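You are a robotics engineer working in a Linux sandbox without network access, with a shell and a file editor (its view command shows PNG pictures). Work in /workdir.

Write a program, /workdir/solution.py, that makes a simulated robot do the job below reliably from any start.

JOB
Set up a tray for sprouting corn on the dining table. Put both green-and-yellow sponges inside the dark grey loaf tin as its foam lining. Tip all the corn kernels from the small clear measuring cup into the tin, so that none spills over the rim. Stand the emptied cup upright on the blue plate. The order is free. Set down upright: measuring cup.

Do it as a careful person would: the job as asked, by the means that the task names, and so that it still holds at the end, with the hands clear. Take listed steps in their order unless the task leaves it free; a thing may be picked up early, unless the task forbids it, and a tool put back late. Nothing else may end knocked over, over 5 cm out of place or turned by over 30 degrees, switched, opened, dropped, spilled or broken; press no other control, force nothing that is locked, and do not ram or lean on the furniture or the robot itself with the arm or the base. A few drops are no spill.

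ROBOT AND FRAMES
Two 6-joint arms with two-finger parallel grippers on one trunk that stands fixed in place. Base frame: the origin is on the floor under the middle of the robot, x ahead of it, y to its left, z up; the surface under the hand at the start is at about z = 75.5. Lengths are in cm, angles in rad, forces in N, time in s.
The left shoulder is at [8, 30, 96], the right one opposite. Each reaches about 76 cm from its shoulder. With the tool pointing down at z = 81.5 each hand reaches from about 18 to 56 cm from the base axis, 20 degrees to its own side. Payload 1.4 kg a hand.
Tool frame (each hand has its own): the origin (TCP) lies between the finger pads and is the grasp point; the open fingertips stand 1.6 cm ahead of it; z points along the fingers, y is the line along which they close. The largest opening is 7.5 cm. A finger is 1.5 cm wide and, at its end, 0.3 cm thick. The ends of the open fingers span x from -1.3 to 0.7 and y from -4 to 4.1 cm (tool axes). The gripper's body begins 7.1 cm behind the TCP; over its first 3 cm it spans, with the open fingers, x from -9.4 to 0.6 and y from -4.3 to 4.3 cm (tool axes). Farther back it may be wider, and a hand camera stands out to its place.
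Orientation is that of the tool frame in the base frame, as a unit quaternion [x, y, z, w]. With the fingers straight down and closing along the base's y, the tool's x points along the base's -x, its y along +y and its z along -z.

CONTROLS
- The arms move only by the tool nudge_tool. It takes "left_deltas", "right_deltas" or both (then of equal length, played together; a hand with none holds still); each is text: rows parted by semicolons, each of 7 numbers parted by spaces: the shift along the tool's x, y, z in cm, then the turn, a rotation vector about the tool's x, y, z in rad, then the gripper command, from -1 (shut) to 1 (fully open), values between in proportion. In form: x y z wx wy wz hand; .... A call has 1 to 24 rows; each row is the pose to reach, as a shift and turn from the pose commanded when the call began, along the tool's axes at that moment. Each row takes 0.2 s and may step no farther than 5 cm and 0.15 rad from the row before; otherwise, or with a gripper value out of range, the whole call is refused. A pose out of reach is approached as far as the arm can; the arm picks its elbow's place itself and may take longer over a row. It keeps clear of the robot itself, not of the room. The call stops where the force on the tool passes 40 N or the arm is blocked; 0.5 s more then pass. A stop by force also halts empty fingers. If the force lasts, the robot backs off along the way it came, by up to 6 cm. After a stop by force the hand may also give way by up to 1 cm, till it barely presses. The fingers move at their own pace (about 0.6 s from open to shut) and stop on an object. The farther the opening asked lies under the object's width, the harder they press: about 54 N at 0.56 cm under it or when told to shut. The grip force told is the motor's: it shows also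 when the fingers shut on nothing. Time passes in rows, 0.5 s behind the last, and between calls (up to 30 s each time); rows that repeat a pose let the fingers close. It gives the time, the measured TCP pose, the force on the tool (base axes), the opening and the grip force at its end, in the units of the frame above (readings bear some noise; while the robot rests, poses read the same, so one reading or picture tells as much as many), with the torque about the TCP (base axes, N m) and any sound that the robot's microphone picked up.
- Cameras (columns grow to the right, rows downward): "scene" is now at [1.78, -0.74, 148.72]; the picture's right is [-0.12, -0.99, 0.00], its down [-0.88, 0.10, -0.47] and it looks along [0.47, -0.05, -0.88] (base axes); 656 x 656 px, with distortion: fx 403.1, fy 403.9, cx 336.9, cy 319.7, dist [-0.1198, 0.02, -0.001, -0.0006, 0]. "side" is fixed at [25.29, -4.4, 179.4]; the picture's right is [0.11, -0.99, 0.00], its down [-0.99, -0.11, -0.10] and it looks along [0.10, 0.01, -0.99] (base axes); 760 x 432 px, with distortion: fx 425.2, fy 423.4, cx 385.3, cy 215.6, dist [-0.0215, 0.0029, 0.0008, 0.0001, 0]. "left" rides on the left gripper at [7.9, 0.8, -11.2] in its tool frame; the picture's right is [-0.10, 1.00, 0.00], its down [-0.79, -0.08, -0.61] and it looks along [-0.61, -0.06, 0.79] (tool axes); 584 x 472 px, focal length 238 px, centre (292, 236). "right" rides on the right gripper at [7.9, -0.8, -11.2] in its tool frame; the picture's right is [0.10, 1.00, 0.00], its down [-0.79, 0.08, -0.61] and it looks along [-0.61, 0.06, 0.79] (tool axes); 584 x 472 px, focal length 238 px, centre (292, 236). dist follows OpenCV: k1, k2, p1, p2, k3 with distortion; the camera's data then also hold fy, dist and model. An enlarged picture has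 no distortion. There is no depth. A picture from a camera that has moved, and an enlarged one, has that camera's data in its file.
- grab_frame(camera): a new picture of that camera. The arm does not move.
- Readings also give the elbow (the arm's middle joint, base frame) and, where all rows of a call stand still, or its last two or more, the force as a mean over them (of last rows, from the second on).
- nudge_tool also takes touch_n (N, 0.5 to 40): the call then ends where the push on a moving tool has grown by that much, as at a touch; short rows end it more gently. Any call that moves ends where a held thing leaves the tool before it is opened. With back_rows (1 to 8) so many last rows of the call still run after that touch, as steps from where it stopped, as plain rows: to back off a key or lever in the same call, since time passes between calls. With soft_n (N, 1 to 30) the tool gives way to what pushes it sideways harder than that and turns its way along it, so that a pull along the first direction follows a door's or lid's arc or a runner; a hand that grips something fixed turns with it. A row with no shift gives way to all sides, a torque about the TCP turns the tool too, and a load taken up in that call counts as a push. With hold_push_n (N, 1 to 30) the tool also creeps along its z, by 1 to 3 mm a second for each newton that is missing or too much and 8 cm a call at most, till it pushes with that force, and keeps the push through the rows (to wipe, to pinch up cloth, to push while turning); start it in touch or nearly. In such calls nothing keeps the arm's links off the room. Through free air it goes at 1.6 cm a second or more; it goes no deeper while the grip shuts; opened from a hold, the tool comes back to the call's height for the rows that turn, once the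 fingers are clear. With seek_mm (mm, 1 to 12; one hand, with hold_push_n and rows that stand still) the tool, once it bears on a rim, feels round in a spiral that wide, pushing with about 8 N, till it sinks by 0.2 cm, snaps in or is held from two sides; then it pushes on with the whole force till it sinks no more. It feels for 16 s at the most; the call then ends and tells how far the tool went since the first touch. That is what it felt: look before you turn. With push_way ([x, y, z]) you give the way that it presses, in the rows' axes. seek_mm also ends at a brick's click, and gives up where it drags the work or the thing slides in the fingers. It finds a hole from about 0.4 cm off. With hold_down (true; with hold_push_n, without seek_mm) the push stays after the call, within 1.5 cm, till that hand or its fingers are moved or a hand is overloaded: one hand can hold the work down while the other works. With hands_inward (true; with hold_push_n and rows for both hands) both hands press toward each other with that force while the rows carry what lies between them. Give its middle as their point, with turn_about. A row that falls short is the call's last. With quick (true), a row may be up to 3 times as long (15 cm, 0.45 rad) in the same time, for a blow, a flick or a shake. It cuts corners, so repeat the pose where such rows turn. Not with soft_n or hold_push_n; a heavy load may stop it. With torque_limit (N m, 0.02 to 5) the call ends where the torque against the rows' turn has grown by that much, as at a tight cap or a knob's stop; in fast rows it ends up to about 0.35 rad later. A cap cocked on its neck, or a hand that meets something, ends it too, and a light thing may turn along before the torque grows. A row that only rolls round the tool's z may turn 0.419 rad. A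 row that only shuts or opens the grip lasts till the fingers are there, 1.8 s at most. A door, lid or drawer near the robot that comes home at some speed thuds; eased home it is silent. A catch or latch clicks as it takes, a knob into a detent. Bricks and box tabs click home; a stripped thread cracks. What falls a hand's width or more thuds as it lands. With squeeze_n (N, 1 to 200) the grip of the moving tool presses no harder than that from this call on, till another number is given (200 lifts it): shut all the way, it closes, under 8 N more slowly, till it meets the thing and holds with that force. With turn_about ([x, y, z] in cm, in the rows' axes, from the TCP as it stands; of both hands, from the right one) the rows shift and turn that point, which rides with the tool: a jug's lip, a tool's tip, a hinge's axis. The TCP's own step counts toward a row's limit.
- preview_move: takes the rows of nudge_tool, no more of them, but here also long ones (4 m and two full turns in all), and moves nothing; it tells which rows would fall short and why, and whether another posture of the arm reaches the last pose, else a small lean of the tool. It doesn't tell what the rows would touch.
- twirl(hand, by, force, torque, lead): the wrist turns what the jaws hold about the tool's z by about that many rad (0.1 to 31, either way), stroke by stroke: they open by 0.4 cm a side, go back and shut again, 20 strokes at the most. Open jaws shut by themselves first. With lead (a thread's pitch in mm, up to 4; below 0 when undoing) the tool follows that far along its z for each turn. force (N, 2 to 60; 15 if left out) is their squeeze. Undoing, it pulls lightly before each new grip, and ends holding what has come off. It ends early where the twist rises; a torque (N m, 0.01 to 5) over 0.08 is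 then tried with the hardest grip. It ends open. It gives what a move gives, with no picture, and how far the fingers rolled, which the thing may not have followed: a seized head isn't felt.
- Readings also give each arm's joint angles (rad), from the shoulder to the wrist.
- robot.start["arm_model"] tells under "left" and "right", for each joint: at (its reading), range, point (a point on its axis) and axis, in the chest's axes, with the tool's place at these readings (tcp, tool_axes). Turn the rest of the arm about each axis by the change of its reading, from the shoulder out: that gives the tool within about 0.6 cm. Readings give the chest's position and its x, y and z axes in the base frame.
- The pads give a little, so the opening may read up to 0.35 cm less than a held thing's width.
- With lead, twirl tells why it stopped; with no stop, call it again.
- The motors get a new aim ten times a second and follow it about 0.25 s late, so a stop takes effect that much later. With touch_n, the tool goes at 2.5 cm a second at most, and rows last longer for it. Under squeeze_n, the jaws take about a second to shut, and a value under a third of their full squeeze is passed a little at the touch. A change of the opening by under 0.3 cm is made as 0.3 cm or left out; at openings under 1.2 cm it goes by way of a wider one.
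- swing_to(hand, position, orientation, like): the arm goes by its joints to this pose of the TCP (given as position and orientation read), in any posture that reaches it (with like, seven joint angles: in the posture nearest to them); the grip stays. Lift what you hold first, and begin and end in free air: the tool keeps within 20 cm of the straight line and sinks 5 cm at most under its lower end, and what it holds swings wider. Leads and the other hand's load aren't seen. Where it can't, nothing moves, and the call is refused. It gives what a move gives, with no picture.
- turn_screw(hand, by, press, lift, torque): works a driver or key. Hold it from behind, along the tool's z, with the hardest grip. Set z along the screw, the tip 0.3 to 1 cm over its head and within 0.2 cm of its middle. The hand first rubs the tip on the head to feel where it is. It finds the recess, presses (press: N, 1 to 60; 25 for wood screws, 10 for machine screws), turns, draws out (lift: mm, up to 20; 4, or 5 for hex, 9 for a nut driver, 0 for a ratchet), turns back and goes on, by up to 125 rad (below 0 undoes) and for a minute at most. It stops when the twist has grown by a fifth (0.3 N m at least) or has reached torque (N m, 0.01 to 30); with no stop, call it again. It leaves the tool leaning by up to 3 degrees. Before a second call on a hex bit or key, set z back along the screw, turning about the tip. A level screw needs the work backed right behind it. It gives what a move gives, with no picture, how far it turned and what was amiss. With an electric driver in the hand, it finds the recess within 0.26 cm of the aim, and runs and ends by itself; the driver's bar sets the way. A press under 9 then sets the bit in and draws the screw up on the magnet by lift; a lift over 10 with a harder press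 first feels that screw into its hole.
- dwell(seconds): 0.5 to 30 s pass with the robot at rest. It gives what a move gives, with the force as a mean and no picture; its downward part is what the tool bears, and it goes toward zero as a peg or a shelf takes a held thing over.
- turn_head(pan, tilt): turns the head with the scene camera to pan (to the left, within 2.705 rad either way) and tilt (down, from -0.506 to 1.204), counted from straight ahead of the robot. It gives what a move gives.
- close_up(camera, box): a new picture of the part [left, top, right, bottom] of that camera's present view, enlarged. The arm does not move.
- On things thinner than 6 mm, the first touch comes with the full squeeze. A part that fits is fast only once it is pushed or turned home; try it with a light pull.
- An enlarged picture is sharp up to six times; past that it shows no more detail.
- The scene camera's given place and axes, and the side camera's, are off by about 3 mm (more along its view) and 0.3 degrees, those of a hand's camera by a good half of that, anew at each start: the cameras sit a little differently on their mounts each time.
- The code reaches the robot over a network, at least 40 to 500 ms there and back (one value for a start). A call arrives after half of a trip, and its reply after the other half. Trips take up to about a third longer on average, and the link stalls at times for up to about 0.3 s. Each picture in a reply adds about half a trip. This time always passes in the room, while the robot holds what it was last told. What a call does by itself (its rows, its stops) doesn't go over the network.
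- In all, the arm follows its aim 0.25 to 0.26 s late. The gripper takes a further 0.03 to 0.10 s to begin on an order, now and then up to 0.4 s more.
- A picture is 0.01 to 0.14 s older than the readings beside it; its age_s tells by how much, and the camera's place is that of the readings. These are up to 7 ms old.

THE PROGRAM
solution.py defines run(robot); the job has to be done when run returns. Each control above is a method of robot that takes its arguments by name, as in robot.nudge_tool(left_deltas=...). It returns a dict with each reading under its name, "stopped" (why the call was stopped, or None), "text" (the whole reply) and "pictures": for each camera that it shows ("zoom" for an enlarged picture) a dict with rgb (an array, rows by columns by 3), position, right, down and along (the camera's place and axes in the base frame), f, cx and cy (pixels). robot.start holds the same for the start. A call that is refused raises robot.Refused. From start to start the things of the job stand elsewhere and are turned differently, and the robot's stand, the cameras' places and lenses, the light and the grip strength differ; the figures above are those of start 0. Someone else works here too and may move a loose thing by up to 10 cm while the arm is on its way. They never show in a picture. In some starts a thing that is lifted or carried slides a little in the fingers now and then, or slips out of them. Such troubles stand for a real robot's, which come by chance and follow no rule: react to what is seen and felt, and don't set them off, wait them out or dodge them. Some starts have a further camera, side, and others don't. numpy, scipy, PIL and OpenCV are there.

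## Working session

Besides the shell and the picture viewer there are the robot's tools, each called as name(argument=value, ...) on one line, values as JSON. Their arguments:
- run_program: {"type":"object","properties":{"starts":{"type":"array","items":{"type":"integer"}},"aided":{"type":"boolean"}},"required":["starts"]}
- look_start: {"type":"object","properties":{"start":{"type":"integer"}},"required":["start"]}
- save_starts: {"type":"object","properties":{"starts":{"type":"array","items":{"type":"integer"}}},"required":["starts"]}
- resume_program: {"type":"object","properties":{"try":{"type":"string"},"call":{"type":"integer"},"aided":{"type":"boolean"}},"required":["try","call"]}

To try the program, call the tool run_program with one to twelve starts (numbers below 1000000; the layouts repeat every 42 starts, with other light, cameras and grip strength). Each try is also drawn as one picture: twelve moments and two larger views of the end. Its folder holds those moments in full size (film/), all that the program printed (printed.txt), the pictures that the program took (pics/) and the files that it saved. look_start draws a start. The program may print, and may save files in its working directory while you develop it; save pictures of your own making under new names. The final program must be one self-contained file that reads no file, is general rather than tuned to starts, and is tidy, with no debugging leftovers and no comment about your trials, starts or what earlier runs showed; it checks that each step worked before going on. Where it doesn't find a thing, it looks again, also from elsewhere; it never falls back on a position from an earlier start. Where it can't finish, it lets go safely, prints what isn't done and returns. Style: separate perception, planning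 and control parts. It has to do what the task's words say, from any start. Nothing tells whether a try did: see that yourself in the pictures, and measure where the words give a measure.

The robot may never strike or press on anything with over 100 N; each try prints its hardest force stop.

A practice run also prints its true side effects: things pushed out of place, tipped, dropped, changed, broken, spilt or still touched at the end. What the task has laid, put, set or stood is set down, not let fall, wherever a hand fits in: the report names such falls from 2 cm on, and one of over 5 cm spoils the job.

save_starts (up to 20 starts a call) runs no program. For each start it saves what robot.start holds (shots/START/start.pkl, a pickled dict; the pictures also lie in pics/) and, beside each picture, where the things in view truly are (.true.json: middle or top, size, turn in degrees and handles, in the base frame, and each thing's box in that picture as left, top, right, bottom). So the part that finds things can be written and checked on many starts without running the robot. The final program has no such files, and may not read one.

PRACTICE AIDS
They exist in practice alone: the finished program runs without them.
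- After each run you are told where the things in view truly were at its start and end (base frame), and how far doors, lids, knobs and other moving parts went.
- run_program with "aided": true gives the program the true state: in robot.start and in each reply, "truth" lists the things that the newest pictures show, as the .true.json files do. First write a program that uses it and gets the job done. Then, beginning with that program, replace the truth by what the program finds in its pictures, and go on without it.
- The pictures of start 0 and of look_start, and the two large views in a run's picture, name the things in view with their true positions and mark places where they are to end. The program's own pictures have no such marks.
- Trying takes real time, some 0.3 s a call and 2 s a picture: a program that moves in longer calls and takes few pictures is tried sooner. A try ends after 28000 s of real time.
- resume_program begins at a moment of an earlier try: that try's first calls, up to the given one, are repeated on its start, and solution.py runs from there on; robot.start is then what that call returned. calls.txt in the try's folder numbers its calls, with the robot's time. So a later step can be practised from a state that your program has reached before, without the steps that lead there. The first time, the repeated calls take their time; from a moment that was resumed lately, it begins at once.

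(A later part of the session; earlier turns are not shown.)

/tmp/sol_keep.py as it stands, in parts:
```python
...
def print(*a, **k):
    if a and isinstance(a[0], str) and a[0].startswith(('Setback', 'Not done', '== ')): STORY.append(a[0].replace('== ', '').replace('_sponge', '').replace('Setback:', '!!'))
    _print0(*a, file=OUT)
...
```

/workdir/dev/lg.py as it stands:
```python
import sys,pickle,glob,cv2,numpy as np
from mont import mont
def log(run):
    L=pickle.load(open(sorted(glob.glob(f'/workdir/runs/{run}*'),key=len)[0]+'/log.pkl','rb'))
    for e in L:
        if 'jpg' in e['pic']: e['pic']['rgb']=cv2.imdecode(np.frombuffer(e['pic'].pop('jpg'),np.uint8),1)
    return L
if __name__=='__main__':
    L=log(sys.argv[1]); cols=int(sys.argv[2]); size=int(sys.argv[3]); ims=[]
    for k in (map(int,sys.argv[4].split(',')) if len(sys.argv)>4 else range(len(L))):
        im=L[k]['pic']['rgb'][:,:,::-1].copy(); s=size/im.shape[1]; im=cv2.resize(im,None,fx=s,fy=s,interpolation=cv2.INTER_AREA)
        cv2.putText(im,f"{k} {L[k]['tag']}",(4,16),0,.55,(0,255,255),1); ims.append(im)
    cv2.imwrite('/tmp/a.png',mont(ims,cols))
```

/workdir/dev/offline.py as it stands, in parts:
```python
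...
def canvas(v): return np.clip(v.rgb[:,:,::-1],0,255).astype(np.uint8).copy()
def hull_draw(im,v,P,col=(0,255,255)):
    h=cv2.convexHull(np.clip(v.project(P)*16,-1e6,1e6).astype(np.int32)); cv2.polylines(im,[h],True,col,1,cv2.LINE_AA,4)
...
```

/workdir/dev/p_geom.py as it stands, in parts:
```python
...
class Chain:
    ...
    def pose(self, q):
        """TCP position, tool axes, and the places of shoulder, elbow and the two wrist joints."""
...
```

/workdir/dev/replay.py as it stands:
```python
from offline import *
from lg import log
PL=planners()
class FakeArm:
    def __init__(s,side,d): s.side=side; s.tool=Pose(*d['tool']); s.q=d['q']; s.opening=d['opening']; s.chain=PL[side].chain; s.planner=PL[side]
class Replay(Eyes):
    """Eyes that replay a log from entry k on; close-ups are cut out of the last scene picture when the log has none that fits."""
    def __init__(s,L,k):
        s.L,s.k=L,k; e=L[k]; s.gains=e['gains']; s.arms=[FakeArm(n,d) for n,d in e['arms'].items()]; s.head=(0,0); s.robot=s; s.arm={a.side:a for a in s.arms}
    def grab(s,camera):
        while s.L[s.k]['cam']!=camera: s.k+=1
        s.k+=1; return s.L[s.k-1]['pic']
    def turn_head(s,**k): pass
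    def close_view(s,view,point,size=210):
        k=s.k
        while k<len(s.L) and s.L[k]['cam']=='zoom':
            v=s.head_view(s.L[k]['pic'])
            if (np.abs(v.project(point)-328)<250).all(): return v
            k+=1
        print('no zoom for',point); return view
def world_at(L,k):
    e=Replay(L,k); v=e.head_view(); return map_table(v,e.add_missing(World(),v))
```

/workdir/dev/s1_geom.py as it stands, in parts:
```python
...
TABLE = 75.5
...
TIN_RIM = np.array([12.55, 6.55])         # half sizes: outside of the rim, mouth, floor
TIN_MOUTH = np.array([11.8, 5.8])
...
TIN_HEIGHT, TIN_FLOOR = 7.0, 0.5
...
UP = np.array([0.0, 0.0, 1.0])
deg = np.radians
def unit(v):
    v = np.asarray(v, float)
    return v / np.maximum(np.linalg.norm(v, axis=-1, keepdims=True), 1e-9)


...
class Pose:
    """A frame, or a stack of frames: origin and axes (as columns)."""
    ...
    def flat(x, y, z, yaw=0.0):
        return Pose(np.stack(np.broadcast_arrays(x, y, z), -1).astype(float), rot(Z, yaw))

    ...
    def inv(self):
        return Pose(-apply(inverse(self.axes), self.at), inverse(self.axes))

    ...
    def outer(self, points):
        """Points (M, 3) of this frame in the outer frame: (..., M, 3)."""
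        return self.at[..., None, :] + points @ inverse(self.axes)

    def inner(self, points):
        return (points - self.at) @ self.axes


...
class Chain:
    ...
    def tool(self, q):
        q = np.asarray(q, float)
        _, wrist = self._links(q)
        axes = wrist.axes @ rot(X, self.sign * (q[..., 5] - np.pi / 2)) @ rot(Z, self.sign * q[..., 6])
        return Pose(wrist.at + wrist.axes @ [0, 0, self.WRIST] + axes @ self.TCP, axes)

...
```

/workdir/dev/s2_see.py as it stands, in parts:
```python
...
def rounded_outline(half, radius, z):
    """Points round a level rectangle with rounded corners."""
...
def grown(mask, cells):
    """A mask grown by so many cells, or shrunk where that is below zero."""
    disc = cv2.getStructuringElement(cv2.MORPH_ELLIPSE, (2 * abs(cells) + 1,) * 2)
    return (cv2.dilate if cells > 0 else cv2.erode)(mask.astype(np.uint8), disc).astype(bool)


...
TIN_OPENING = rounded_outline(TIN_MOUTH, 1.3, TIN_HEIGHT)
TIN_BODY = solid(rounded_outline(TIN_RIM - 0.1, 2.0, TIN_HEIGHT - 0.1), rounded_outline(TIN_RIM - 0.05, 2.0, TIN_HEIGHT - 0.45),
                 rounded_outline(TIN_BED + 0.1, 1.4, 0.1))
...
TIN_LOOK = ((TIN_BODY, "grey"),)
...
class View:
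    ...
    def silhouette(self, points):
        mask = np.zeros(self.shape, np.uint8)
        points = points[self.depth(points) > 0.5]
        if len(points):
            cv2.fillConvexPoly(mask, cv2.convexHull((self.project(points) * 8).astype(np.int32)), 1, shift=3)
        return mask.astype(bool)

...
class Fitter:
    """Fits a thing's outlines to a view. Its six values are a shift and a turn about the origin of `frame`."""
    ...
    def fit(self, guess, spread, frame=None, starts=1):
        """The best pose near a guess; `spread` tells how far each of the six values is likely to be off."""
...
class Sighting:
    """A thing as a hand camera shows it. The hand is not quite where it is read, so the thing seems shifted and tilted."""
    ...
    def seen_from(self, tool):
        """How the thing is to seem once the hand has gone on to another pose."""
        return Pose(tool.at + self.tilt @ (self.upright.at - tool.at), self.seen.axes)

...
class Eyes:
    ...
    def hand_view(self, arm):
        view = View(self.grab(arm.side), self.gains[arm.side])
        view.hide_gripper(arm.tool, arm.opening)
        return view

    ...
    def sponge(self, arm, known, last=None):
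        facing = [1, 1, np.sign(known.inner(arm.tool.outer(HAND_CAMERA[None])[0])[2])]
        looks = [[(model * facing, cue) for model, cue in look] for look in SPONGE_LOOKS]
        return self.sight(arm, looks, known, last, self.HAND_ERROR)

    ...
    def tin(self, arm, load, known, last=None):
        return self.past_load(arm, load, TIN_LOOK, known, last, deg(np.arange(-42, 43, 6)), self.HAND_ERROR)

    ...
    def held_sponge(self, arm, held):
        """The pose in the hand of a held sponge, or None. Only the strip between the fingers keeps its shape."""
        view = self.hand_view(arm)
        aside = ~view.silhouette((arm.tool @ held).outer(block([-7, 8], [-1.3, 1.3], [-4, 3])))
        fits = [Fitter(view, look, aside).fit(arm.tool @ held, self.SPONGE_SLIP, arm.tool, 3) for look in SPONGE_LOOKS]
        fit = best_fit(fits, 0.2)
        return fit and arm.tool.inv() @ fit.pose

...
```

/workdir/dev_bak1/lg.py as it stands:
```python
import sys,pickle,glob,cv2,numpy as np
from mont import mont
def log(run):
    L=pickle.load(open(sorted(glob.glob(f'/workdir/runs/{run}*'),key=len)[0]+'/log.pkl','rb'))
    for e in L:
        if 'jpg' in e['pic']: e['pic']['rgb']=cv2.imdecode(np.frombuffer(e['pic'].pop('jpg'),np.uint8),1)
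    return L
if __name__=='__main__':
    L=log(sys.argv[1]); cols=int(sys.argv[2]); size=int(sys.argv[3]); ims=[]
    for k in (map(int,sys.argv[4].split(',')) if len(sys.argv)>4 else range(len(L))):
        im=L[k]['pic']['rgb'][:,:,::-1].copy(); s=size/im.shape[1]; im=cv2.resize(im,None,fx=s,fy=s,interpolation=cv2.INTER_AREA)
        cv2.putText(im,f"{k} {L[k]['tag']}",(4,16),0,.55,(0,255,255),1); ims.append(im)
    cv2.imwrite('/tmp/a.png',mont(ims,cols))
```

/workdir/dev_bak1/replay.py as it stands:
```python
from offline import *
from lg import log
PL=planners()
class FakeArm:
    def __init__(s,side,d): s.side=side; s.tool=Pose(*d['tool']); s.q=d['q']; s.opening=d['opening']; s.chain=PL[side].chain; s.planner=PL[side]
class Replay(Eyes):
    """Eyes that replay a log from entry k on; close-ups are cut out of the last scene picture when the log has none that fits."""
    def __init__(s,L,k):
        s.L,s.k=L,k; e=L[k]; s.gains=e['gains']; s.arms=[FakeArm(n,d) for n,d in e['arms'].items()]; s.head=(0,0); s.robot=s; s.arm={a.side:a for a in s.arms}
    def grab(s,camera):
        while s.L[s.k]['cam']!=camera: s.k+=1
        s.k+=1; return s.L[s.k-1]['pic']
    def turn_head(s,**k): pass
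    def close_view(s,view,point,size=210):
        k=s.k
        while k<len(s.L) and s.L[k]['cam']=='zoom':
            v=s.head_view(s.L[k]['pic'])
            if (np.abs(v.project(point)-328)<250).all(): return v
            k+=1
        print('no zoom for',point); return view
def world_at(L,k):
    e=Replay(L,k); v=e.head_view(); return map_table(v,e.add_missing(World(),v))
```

```bash
cd /workdir/dev; cat t27.py; sed -i 's/01\[1-5\]/02[5-9]/' t27.py; python3 t27.py 2>&1 | tail -70 | cut -c1-200
```

```text
from replay import *
import glob,os
runs=[os.path.basename(os.path.dirname(p)) for p in sorted(glob.glob('/workdir/runs/01[1-5]*/log.pkl'))]
for run in runs:
    L=log(run)
    for k,e in enumerate(L):
        if e['tag']!='tin' or len(e['args'][1])<50: continue
        side=e['cam']; 
        if not any(x['tag']=='held_sponge' for x in L[max(k-2,0):k]): continue
        R=Replay(L,k); arm=R.arm[side]
        known=Pose(*e['args'][2]); load=e['args'][1]
        s=R.tin(arm,load,known)
        j=max(i for i in range(k) if L[i]['tag']=='held_sponge')
        R.k=k; held=R.held_sponge(arm,Pose(*L[j]['args'][1]))
        tt=[t for t in e['truth'] if t['name']=='loaf tin']; sp=[t for t in e['truth'] if t['name']=='sponge' and t['centre'][2]>82]
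        if s is None or held is None or not tt or not sp: print(run,k,'none',s is None,held is None,len(tt),len(sp)); continue
        T=Pose.flat(*tt[0]['centre'][:2],TABLE,deg(tt[0]['yaw']))
        if T.axes[:,0]@s.seen.axes[:,0]<0: T=T@Pose.flat(0,0,0,np.pi)
        est=s.seen.inv()@arm.tool@held; tru=T.inner(np.array(sp[0]['centre']))
        out=unit(T.inv().axes@(T.at-arm.chain.root))
        sg=np.array([np.sign(out[0]),np.sign(out[1]),1])
        print(run,k,'pitch%.0f'%np.degrees(np.arccos(-arm.tool.axes[2,2])),'w',arm.opening,'true',tru*sg,'err',(est.at-tru)*sg,'yaw%.0f'%np.degrees(wrap(est.yaw,np.pi)),'top',round(sp[0]['top_z']-sp[0]['centre'][2],1))
026_start45 13 pitch44 w 4.93 true [-5.32 -2.11 13.4 ] err [-0.13  1.18 -0.58] yaw-89 top 1.8
026_start45 14 pitch43 w 4.93 true [-4.91 -1.22 11.1 ] err [-0.33  0.43 -0.61] yaw90 top 1.8
026_start45 17 pitch41 w 4.93 true [-5.3  -0.76  9.9 ] err [-0.32  0.45 -0.66] yaw90 top 1.8
026_start45 18 pitch41 w 4.93 true [-4.8  -0.73 10.4 ] err [-0.31  0.54 -0.6 ] yaw90 top 1.8
026_start45 46 pitch60 w 4.93 true [ 4.   -1.56 13.4 ] err [-0.02  0.88 -0.39] yaw89 top 2.1
026_start45 47 pitch63 w 4.93 true [ 4.35 -0.59 12.4 ] err [ 0.01  1.28 -0.43] yaw88 top 2.3
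026_start47 20 pitch33 w 5.09 true [-4.1  1.  13. ] err [-0.2   0.27 -0.53] yaw89 top 1.7
026_start47 21 pitch33 w 5.09 true [-4.1 -0.3 11.3] err [-0.08  0.18 -0.41] yaw-89 top 1.8
026_start47 51 pitch26 w 5.05 true [ 5.1  0.7 13.9] err [ 0.01  0.01 -0.5 ] yaw0 top 2.8
026_start47 52 pitch24 w 5.05 true [ 4.9  0.4 11.7] err [-0.08  0.01 -0.41] yaw-0 top 2.9
026_start60 13 pitch43 w 4.86 true [-5.8   0.18 15.3 ] err [-0.    0.26 -0.42] yaw-1 top 2.7
026_start60 14 pitch44 w 4.86 true [-5.31  0.4  12.4 ] err [-0.04  0.1  -0.24] yaw-1 top 2.7
026_start60 43 pitch59 w 4.91 true [ 3.74  0.7  13.9 ] err [-0.02 -0.63 -0.7 ] yaw-89 top 2.0
026_start60 44 pitch59 w 4.91 true [ 3.38  0.91 12.1 ] err [ 0.02 -0.37 -0.06] yaw90 top 2.1
026_start66 13 pitch24 w 5.08 true [ 3.6  0.2 12.6] err [ 0.26 -0.33 -0.36] yaw88 top 2.1
026_start66 14 pitch25 w 5.08 true [ 3.8  0.3 11.2] err [ 0.66 -0.43 -0.3 ] yaw90 top 2.1
026_start67 20 pitch33 w 5.03 true [-5.   0.9 12.6] err [-0.03 -0.   -0.31] yaw-89 top 1.7
026_start67 21 pitch34 w 5.03 true [-4.5  0.  10.9] err [-0.08 -0.02 -0.34] yaw-89 top 1.8
026_start67 59 pitch26 w 4.91 true [ 4.6  0.9 13.6] err [ 0.22  0.02 -0.46] yaw1 top 2.7
026_start67 60 pitch25 w 4.91 true [ 4.7  0.7 12.4] err [ 0.26  0.03 -0.34] yaw1 top 2.8
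026_start68 13 pitch40 w 4.9 true [-4.01 -0.93 13.  ] err [ 0.15 -0.01 -0.36] yaw88 top 1.9
026_start68 14 pitch38 w 4.9 true [-4.42 -0.1  10.6 ] err [ 0.31  0.26 -0.38] yaw-89 top 1.7
026_start68 35 pitch57 w 4.99 true [ 4.73  0.36 12.9 ] err [ 0.05 -0.1   0.04] yaw89 top 2.2
026_start68 36 pitch57 w 4.99 true [ 4.45  0.39 11.7 ] err [ 0.06 -0.35  0.01] yaw-90 top 2.2
026_start68 39 pitch55 w 4.99 true [ 3.75 -0.18  8.6 ] err [-0.55 -0.11 -0.28] yaw89 top 2.0
026_start68 40 pitch57 w 4.99 true [4.09 0.35 9.8 ] err [ 0.   -0.55 -0.41] yaw-90 top 2.1
026_start82 14 pitch41 w 5.07 true [-4.24 -0.85 13.4 ] err [ 0.33  0.91 -0.34] yaw-90 top 1.8
026_start82 15 pitch40 w 5.07 true [-4.6  -0.78 11.  ] err [ 0.25  0.19 -0.35] yaw-89 top 1.7
026_start82 43 pitch57 w 5.07 true [ 4.45 -0.78 12.2 ] err [-0.27  0.44 -0.25] yaw89 top 2.1
026_start82 44 pitch58 w 5.07 true [ 4.24 -0.42 11.  ] err [-0.19  0.49 -0.3 ] yaw90 top 2.0
027_start42 14 pitch29 w 4.92 true [-5.73  0.21 12.5 ] err [ 0.04  0.07 -0.44] yaw-87 top 1.9
027_start42 15 pitch29 w 4.92 true [-4.74  0.35 11.1 ] err [ 0.23 -0.03 -0.27] yaw-90 top 1.9
027_start43 13 pitch33 w 5.1 true [-4.88 -1.63 13.  ] err [-0.14 -0.04 -0.5 ] yaw-88 top 1.8
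027_start43 14 pitch34 w 5.1 true [-4.38 -0.14 10.8 ] err [-0.02 -0.07 -0.41] yaw90 top 1.7
027_start43 36 pitch44 w 5.04 true [ 5.3  -1.48 11.6 ] err [-0.33  0.04 -0.19] yaw-89 top 2.0
027_start43 37 pitch46 w 5.04 true [ 4.74 -0.07 11.  ] err [-0.72  1.   -0.12] yaw89 top 1.8
027_start44 13 pitch19 w 5.08 true [-3.3  0.3 12.2] err [ 0.09 -0.06 -0.4 ] yaw89 top 1.9
027_start44 14 pitch20 w 5.08 true [-4.4 -0.1 10.2] err [ 0.2  -0.29 -0.29] yaw-90 top 1.8
027_start44 28 pitch18 w 5.05 true [ 4.7  0.5 11.2] err [-0.12 -0.09 -0.17] yaw90 top 1.9
027_start44 29 pitch22 w 5.05 true [ 4.  -0.  10.7] err [-0.02 -0.29 -0.21] yaw89 top 1.8
027_start46 13 pitch16 w 5.07 true [-4.37 -0.12 12.9 ] err [-0.02  0.05 -0.5 ] yaw89 top 2.2
027_start46 14 pitch17 w 5.07 true [-4.23  0.16 12.1 ] err [ 0.01  0.   -0.49] yaw-89 top 2.2
027_start46 28 pitch39 w 5.04 true [ 4.83 -0.16 12.6 ] err [-0.01  0.43 -0.33] yaw-90 top 1.9
027_start46 29 pitch39 w 5.04 true [ 4.29 -0.38 11.  ] err [ 0.07  0.01 -0.36] yaw90 top 1.8
027_start48 13 pitch34 w 5.07 true [-3.75  1.2  12.7 ] err [ 0.08  0.37 -0.44] yaw89 top 1.8
027_start48 14 pitch31 w 5.07 true [-4.31 -0.49  9.6 ] err [-0.03 -0.02 -0.4 ] yaw-90 top 1.9
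027_start48 46 pitch39 w 4.86 true [ 4.03  0.07 12.9 ] err [-0.09  0.28 -0.52] yaw90 top 1.9
027_start48 47 pitch39 w 4.86 true [ 4.03  0.07 11.4 ] err [-0.07  0.22 -0.51] yaw90 top 1.9
027_start49 13 pitch19 w 4.88 true [-4.5  0.5 11.8] err [ 0.16 -0.3  -0.2 ] yaw-88 top 1.8
027_start49 14 pitch20 w 4.88 true [-4.5  7.4 10.3] err [-0.07 -0.62 -0.02] yaw90 top 1.8
027_start50 13 pitch31 w 4.9 true [-5.44 -0.64 12.9 ] err [-0.17  0.03 -0.43] yaw-89 top 1.8
027_start50 14 pitch30 w 4.9 true [-4.17 -0.07 11.  ] err [-0.13 -0.18 -0.35] yaw-90 top 1.7
027_start50 37 pitch44 w 5.09 true [ 5.23 -1.27 12.6 ] err [-0.1   0.88 -0.41] yaw-88 top 1.8
027_start50 38 pitch44 w 5.09 true [ 5.37 -0.57 11.2 ] err [-0.26  0.73 -0.32] yaw-90 top 1.7
027_start51 13 pitch18 w 5.08 true [-4.   0.4 11.8] err [ 0.09 -0.23 -0.3 ] yaw90 top 1.8
027_start51 14 pitch19 w 5.08 true [-4.6  0.4 11.1] err [ 0.17 -0.26 -0.29] yaw89 top 1.8
027_start51 61 pitch31 w 5.08 true [ 4.2  0.6 12.4] err [ 0.04 -0.34 -0.37] yaw90 top 1.7
027_start51 62 pitch30 w 5.08 true [ 3.9  0.4 11.2] err [ 0.01 -0.35 -0.36] yaw90 top 1.7
027_start52 13 pitch41 w 5.08 true [-4.31 -0.49 12.5 ] err [ 0.17  0.39 -0.38] yaw89 top 1.8
027_start52 14 pitch42 w 5.08 true [-4.17 -0.21 11.2 ] err [-0.07 -0.06 -0.41] yaw89 top 1.8
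027_start52 43 pitch44 w 5.08 true [ 5.23 -0.85 12.6 ] err [-0.02  0.83 -0.5 ] yaw89 top 1.7
027_start52 44 pitch45 w 5.08 true [ 5.16 -0.78 11.3 ] err [ 0.02  0.85 -0.43] yaw-90 top 1.8
027_start53 14 pitch19 w 5.09 true [-5.2 -0.5 11.8] err [ 0.3  -0.26 -0.28] yaw-89 top 1.7
027_start53 15 pitch22 w 5.09 true [-4.9  0.4 10.7] err [ 0.16 -0.29 -0.26] yaw90 top 1.8
027_start53 30 pitch19 w 5.04 true [ 2.7 -0.6 10.8] err [-0.04 -0.38 -0.16] yaw-89 top 1.9
027_start53 31 pitch23 w 5.04 true [ 3.4  0.6 10.6] err [-0.05 -0.34 -0.17] yaw89 top 1.7
027_start56 23 pitch23 w 5.08 true [-3.52  0.22 12.5 ] err [ 0.05  0.02 -0.29] yaw90 top 1.8
027_start56 24 pitch23 w 5.08 true [-4.32  0.27 11.3 ] err [ 0.04 -0.09 -0.34] yaw-90 top 1.7
027_start56 48 pitch32 w 5.05 true [ 5.4   0.08 12.  ] err [ 0.01  0.55 -0.33] yaw-89 top 1.7
027_start56 49 pitch32 w 5.05 true [ 4.44 -0.57 11.  ] err [ 0.07  0.01 -0.33] yaw90 top 1.8
```

```bash
cd /workdir/dev; cat replay.py; cat > t33.py <<'E'
from replay import *
import glob,os
runs=[os.path.basename(os.path.dirname(p)) for p in sorted(glob.glob('/workdir/runs/02[5-9]*/log.pkl'))]
rows=[]
for run in runs:
    L=log(run); hs=None
    for k,e in enumerate(L):
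        if e['tag']=='sponge' and k+1<len(L) and L[k+1]['tag']=='held_sponge':
            R=Replay(L,k); arm=R.arm[e['cam']]; a=e['args']
            last=Sighting(*[Pose(*x) for x in a[2]])
            s=R.sponge(arm,Pose(*a[1]),last); hs=arm.tool.inv()@s.seen; planned=Pose(*L[k+1]['args'][1]); first=True
        if e['tag']!='tin' or len(e['args'][1])<50 or hs is None: continue
        side=e['cam']
        if not any(x['tag']=='held_sponge' for x in L[max(k-2,0):k]): continue
        R=Replay(L,k); arm=R.arm[side]
        known=Pose(*e['args'][2]); load=e['args'][1]
        s=R.tin(arm,load,known)
        j=max(i for i in range(k) if L[i]['tag']=='held_sponge')
        R.k=k; held=R.held_sponge(arm,Pose(*L[j]['args'][1]))
        tt=[t for t in e['truth'] if t['name']=='loaf tin']; sp=[t for t in e['truth'] if t['name']=='sponge' and t['centre'][2]>82]
        if s is None or held is None or not tt or not sp: continue
        T=Pose.flat(*tt[0]['centre'][:2],TABLE,deg(tt[0]['yaw']))
        if T.axes[:,0]@s.seen.axes[:,0]<0: T=T@Pose.flat(0,0,0,np.pi)
        tru=T.inner(np.array(sp[0]['centre']))
        F=s.seen.inv()@arm.tool
        fw=unit((F.axes@[-1,0,1])*[1,1,0])
        def err(h): d=(F@h).at-tru; return np.array([d@fw,d[2]])
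        def tl(h): return np.degrees(np.arcsin((F@h).axes[2,0]*np.sign((F@h).axes[:,0]@fw)))
        p=np.degrees(np.arccos(-arm.tool.axes[2,2]))
        rows.append([p,*err(held),*err(hs),*err(planned)])
        if p>38: print(run,k,'pitch%.0f'%p,'fit',err(held),'straddle',err(hs),'planned',err(planned),'tilt fit %.0f str %.0f plan %.0f true %s'%(tl(held),tl(hs),tl(planned),sp[0].get('tilt')))
r=np.array(rows)
for m in (r[:,0]<38,r[:,0]>=38): print(m.sum(),r[m].mean(0),r[m].std(0))
E
python3 t33.py
```

```text
from offline import *
from lg import log
PL=planners()
class FakeArm:
    def __init__(s,side,d): s.side=side; s.tool=Pose(*d['tool']); s.q=d['q']; s.opening=d['opening']; s.chain=PL[side].chain; s.planner=PL[side]
class Replay(Eyes):
    """Eyes that replay a log from entry k on; close-ups are cut out of the last scene picture when the log has none that fits."""
    def __init__(s,L,k):
        s.L,s.k=L,k; e=L[k]; s.gains=e['gains']; s.arms=[FakeArm(n,d) for n,d in e['arms'].items()]; s.head=(0,0); s.robot=s; s.arm={a.side:a for a in s.arms}
    def grab(s,camera):
        while s.L[s.k]['cam']!=camera: s.k+=1
        s.k+=1; return s.L[s.k-1]['pic']
    def turn_head(s,**k): pass
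    def close_view(s,view,point,size=210):
        k=s.k
        while k<len(s.L) and s.L[k]['cam']=='zoom':
            v=s.head_view(s.L[k]['pic'])
            if (np.abs(v.project(point)-328)<250).all(): return v
            k+=1
        print('no zoom for',point); return view
def world_at(L,k):
    e=Replay(L,k); v=e.head_view(); return map_table(v,e.add_missing(World(),v))
025_start17 13 pitch46 fit [ 0.97 -0.57] straddle [ 0.45 -0.26] planned [ 0.46 -0.18] tilt fit 11 str 9 plan 8 true None
025_start17 14 pitch45 fit [ 1.16 -0.64] straddle [ 0.67 -0.36] planned [ 0.68 -0.28] tilt fit 9 str 7 plan 6 true None
025_start17 17 pitch44 fit [ 1.18 -0.67] straddle [0.92 0.17] planned [0.92 0.24] tilt fit 9 str 7 plan 6 true None
025_start17 18 pitch42 fit [ 0.55 -0.7 ] straddle [-0.   -0.33] planned [ 0.01 -0.25] tilt fit 7 str 5 plan 4 true None
025_start17 20 pitch44 fit [ 1.2  -0.68] straddle [0.86 0.04] planned [0.87 0.12] tilt fit 8 str 6 plan 6 true None
025_start17 21 pitch43 fit [ 0.44 -0.62] straddle [-0.09 -0.26] planned [-0.08 -0.18] tilt fit 8 str 6 plan 5 true None
025_start17 48 pitch47 fit [ 0.7  -0.36] straddle [ 0.14 -0.13] planned [0.28 0.45] tilt fit 4 str 3 plan 3 true None
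025_start17 49 pitch44 fit [ 0.44 -0.25] straddle [ 0.01 -0.11] planned [0.16 0.46] tilt fit 2 str 1 plan 1 true None
026_start45 13 pitch44 fit [ 1.18 -0.58] straddle [ 0.53 -0.12] planned [ 0.41 -0.09] tilt fit 2 str 1 plan -0 true None
026_start45 14 pitch43 fit [ 0.43 -0.61] straddle [-0.16 -0.13] planned [-0.28 -0.1 ] tilt fit 2 str 1 plan 1 true None
026_start45 17 pitch41 fit [ 0.45 -0.66] straddle [-0.13 -0.13] planned [-0.24 -0.1 ] tilt fit 1 str -0 plan -1 true None
026_start45 18 pitch41 fit [ 0.54 -0.6 ] straddle [-0.14 -0.13] planned [-0.25 -0.1 ] tilt fit 1 str -1 plan -2 true None
026_start45 46 pitch60 fit [ 0.88 -0.39] straddle [0.18 0.12] planned [0.05 0.14] tilt fit 6 str 9 plan 9 true None
026_start45 47 pitch63 fit [ 1.28 -0.43] straddle [0.55 0.07] planned [0.41 0.09] tilt fit 8 str 11 plan 12 true None
026_start60 13 pitch43 fit [-0.   -0.42] straddle [-1.24  0.05] planned [-0.51 -0.25] tilt fit -10 str -9 plan -9 true None
026_start60 14 pitch44 fit [-0.04 -0.24] straddle [-1.28  0.22] planned [-0.55 -0.05] tilt fit -7 str -7 plan -7 true None
026_start60 43 pitch59 fit [-0.64 -0.7 ] straddle [-0.47 -0.05] planned [-0.52  0.23] tilt fit 6 str 8 plan 9 true None
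026_start60 44 pitch59 fit [-0.37 -0.06] straddle [-0.34  0.12] planned [-0.38  0.41] tilt fit 9 str 7 plan 9 true None
026_start68 13 pitch40 fit [-0.01 -0.36] straddle [-0.33  0.04] planned [-0.39  0.13] tilt fit 1 str 0 plan -0 true None
026_start68 35 pitch57 fit [-0.1   0.04] straddle [ 0.06 -0.2 ] planned [-0.26 -0.11] tilt fit 9 str 6 plan 7 true None
026_start68 36 pitch57 fit [-0.35  0.01] straddle [-0.17 -0.19] planned [-0.5 -0.1] tilt fit 9 str 5 plan 7 true None
026_start68 39 pitch55 fit [-0.1  -0.28] straddle [-0.02 -0.29] planned [-0.34 -0.19] tilt fit 3 str 3 plan 5 true None
026_start68 40 pitch57 fit [-0.55 -0.41] straddle [-0.39 -0.18] planned [-0.71 -0.09] tilt fit 1 str 5 plan 6 true None
026_start82 14 pitch41 fit [ 0.91 -0.34] straddle [0.46 0.22] planned [0.42 0.27] tilt fit 2 str 2 plan 2 true None
026_start82 15 pitch40 fit [ 0.19 -0.35] straddle [-0.17  0.12] planned [-0.21  0.16] tilt fit 2 str 3 plan 2 true None
026_start82 43 pitch57 fit [ 0.44 -0.25] straddle [-0.15 -0.05] planned [-0.34  0.14] tilt fit 7 str 6 plan 6 true None
026_start82 44 pitch58 fit [ 0.49 -0.3 ] straddle [-0.1  -0.15] planned [-0.29  0.04] tilt fit 7 str 7 plan 6 true None
027_start43 36 pitch44 fit [ 0.03 -0.19] straddle [-0.4   0.39] planned [-0.27  0.98] tilt fit -0 str -3 plan -2 true None
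027_start43 37 pitch46 fit [ 1.01 -0.12] straddle [0.54 0.47] planned [0.65 1.06] tilt fit 1 str -1 plan -0 true None
027_start46 28 pitch39 fit [ 0.43 -0.33] straddle [-0.23  0.03] planned [-0.27  0.07] tilt fit 0 str -2 plan -2 true None
027_start46 29 pitch39 fit [ 0.01 -0.36] straddle [-0.6  -0.07] planned [-0.64 -0.02] tilt fit 1 str -1 plan -1 true None
027_start48 46 pitch39 fit [ 0.28 -0.52] straddle [0.   0.03] planned [0.02 0.6 ] tilt fit 2 str 0 plan 0 true None
027_start48 47 pitch39 fit [ 0.22 -0.51] straddle [ 0. -0.] planned [0.02 0.57] tilt fit 2 str -0 plan -1 true None
027_start50 37 pitch44 fit [ 0.87 -0.41] straddle [0.19 0.07] planned [-0.01 -0.2 ] tilt fit 0 str -2 plan -2 true None
027_start50 38 pitch44 fit [ 0.73 -0.32] straddle [0.11 0.11] planned [-0.09 -0.16] tilt fit 1 str -1 plan -1 true None
027_start52 13 pitch41 fit [ 0.38 -0.38] straddle [-0.05  0.18] planned [-0.17  0.3 ] tilt fit 0 str 1 plan 1 true None
027_start52 14 pitch42 fit [-0.06 -0.41] straddle [-0.45  0.17] planned [-0.57  0.28] tilt fit 2 str 2 plan 2 true None
027_start52 43 pitch44 fit [ 0.83 -0.5 ] straddle [ 0.11 -0.11] planned [ 0.02 -0.14] tilt fit 0 str -1 plan -1 true None
027_start52 44 pitch45 fit [ 0.85 -0.43] straddle [ 0.15 -0.04] planned [ 0.06 -0.06] tilt fit 0 str -1 plan -1 true None
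39 [25.9  -0.08 -0.34 -0.28  0.09 -0.35  0.2 ] [6.06 0.24 0.11 0.24 0.15 0.34 0.24]
39 [46.7   0.43 -0.41 -0.03 -0.02 -0.06  0.11] [7.19 0.5  0.19 0.46 0.18 0.41 0.31]
```

```bash
cd /workdir/dev; cat > t34.py <<'E'
from replay import *
ims=[]
for run,k in (('026_start45',47),('025_start17',17),('025_start17',18),('026_start60',44)):
    L=log(run); e=L[k]; R=Replay(L,k); arm=R.arm[e['cam']]
    s=R.tin(arm,e['args'][1],Pose(*e['args'][2])); R.k=k; v=R.hand_view(arm)
    im=np.clip(canvas(v)*1.6,0,255).astype(np.uint8)
    hull_draw(im,v,s.seen.outer(TIN_BODY)); hull_draw(im,v,s.seen.outer(TIN_OPENING),(0,0,255))
    ims.append(im)
cv2.imwrite('/tmp/a.png',np.vstack([np.hstack(ims[:2]),np.hstack(ims[2:])]))
E
python3 t34.py
```

```text
(no output)
```

View /tmp/a.png

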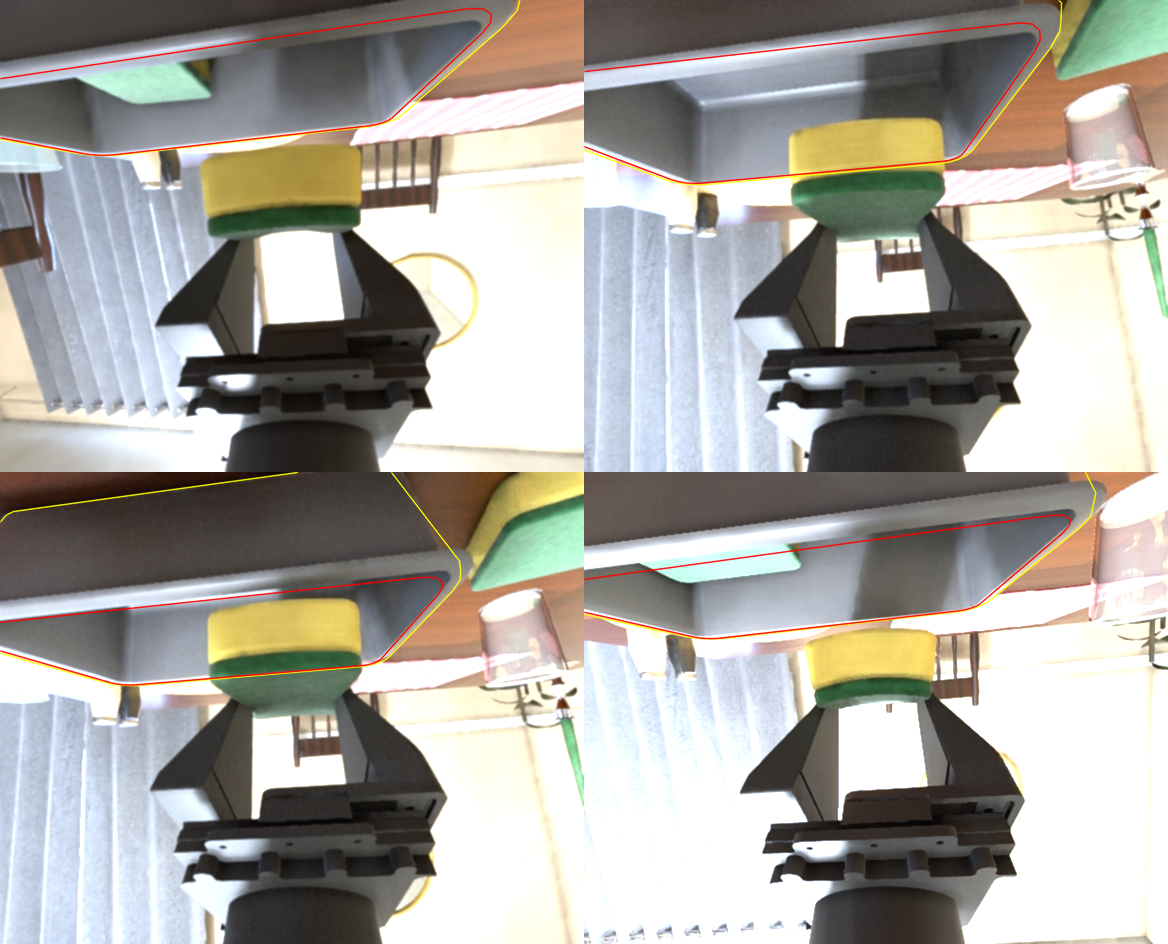

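```bash
cd /workdir/dev; cat > t35.py <<'E'
from replay import *
import glob,os
runs=[os.path.basename(os.path.dirname(p)) for p in sorted(glob.glob('/workdir/runs/02[1-9]*/log.pkl'))]
RIM=rounded_outline(TIN_RIM-0.05,2.0,TIN_HEIGHT-0.45)
LOOKS={'body':TIN_LOOK,'open':TIN_LOOK+((TIN_OPENING,'any'),),'open-.1':TIN_LOOK+((rounded_outline(TIN_MOUTH+0.1,1.3,TIN_HEIGHT),'any'),),'both':TIN_LOOK+((TIN_OPENING,'any'),(RIM,'any'))}
res={n:[] for n in LOOKS}
for run in runs:
    L=log(run); hs=None
    for k,e in enumerate(L):
        if e['tag']=='sponge' and k+1<len(L) and L[k+1]['tag']=='held_sponge':
            R=Replay(L,k); arm=R.arm[e['cam']]; a=e['args']
            if len(a)<3 or a[2] is None: continue
            last=Sighting(*[Pose(*x) for x in a[2]])
            s=R.sponge(arm,Pose(*a[1]),last); hs=s and arm.tool.inv()@s.seen; n0=0
        if e['tag']!='tin' or len(e['args'][1])<100 or hs is None: continue
        side=e['cam']
        tt=[t for t in e['truth'] if t['name']=='loaf tin']; sp=[t for t in e['truth'] if t['name']=='sponge' and t['centre'][2]>82]
        if not tt or not sp: continue
        for n,look in LOOKS.items():
            R=Replay(L,k); arm=R.arm[side]; a=e['args']
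            known=Pose(*a[2]); last=Sighting(*[Pose(*x) for x in a[3]]) if len(a)>3 and a[3] is not None else None
            view=R.hand_view(arm); fitter=Fitter(view,look,grown(view.silhouette(arm.tool.outer(a[1])),8))
            f=fitter.fit(known,R.HAND_ERROR,Pose(arm.tool.at),5) if last is None else fitter.fit(last.seen_from(arm.tool),0.45*R.HAND_ERROR,Pose(arm.tool.at),5)
            T=Pose.flat(*tt[0]['centre'][:2],TABLE,deg(tt[0]['yaw']))
            if T.axes[:,0]@f.pose.axes[:,0]<0: T=T@Pose.flat(0,0,0,np.pi)
            tru=T.inner(np.array(sp[0]['centre'])); F=f.pose.inv()@arm.tool
            fw=unit((F.axes@[-1,0,1])*[1,1,0]); d=(F@hs).at-tru
            res[n].append([np.degrees(np.arccos(-arm.tool.axes[2,2])),d@fw,d@np.cross(UP,fw),d[2],f.support,last is None])
for n in LOOKS:
    r=np.array(res[n]); r=r[np.abs(r[:,1:3]).max(1)<3]
    for m in (r[:,0]<38,r[:,0]>=38): print(n,m.sum(),'mean',r[m].mean(0)[1:5],'std',r[m].std(0)[1:5],'q90',np.quantile(np.abs(r[m,1]-r[m,1].mean()),0.9).round(2),'minsup',r[m,4].min().round(2))
E
time python3 t35.py
```

```text
body 58 mean [-0.27  0.08  0.07  0.88] std [0.19 0.19 0.13 0.07] q90 0.26 minsup 0.75
body 53 mean [-0.14  0.03 -0.01  0.75] std [0.37 0.2  0.18 0.13] q90 0.65 minsup 0.42
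open 58 mean [-0.2  -0.   -0.    0.85] std [0.16 0.25 0.16 0.05] q90 0.27 minsup 0.67
open 53 mean [-0.1  -0.01  0.01  0.82] std [0.28 0.19 0.2  0.06] q90 0.39 minsup 0.67
open-.1 58 mean [-0.27 -0.05 -0.04  0.8 ] std [0.18 0.23 0.18 0.09] q90 0.29 minsup 0.53
open-.1 53 mean [-0.15 -0.08 -0.    0.77] std [0.41 0.24 0.19 0.07] q90 0.88 minsup 0.64
both 58 mean [-0.15 -0.   -0.07  0.79] std [0.15 0.19 0.15 0.05] q90 0.25 minsup 0.7
both 53 mean [-0.15 -0.1  -0.03  0.79] std [0.24 0.18 0.18 0.04] q90 0.33 minsup 0.7
real	0m45.037s
user	0m44.436s
sys	0m0.725s
```

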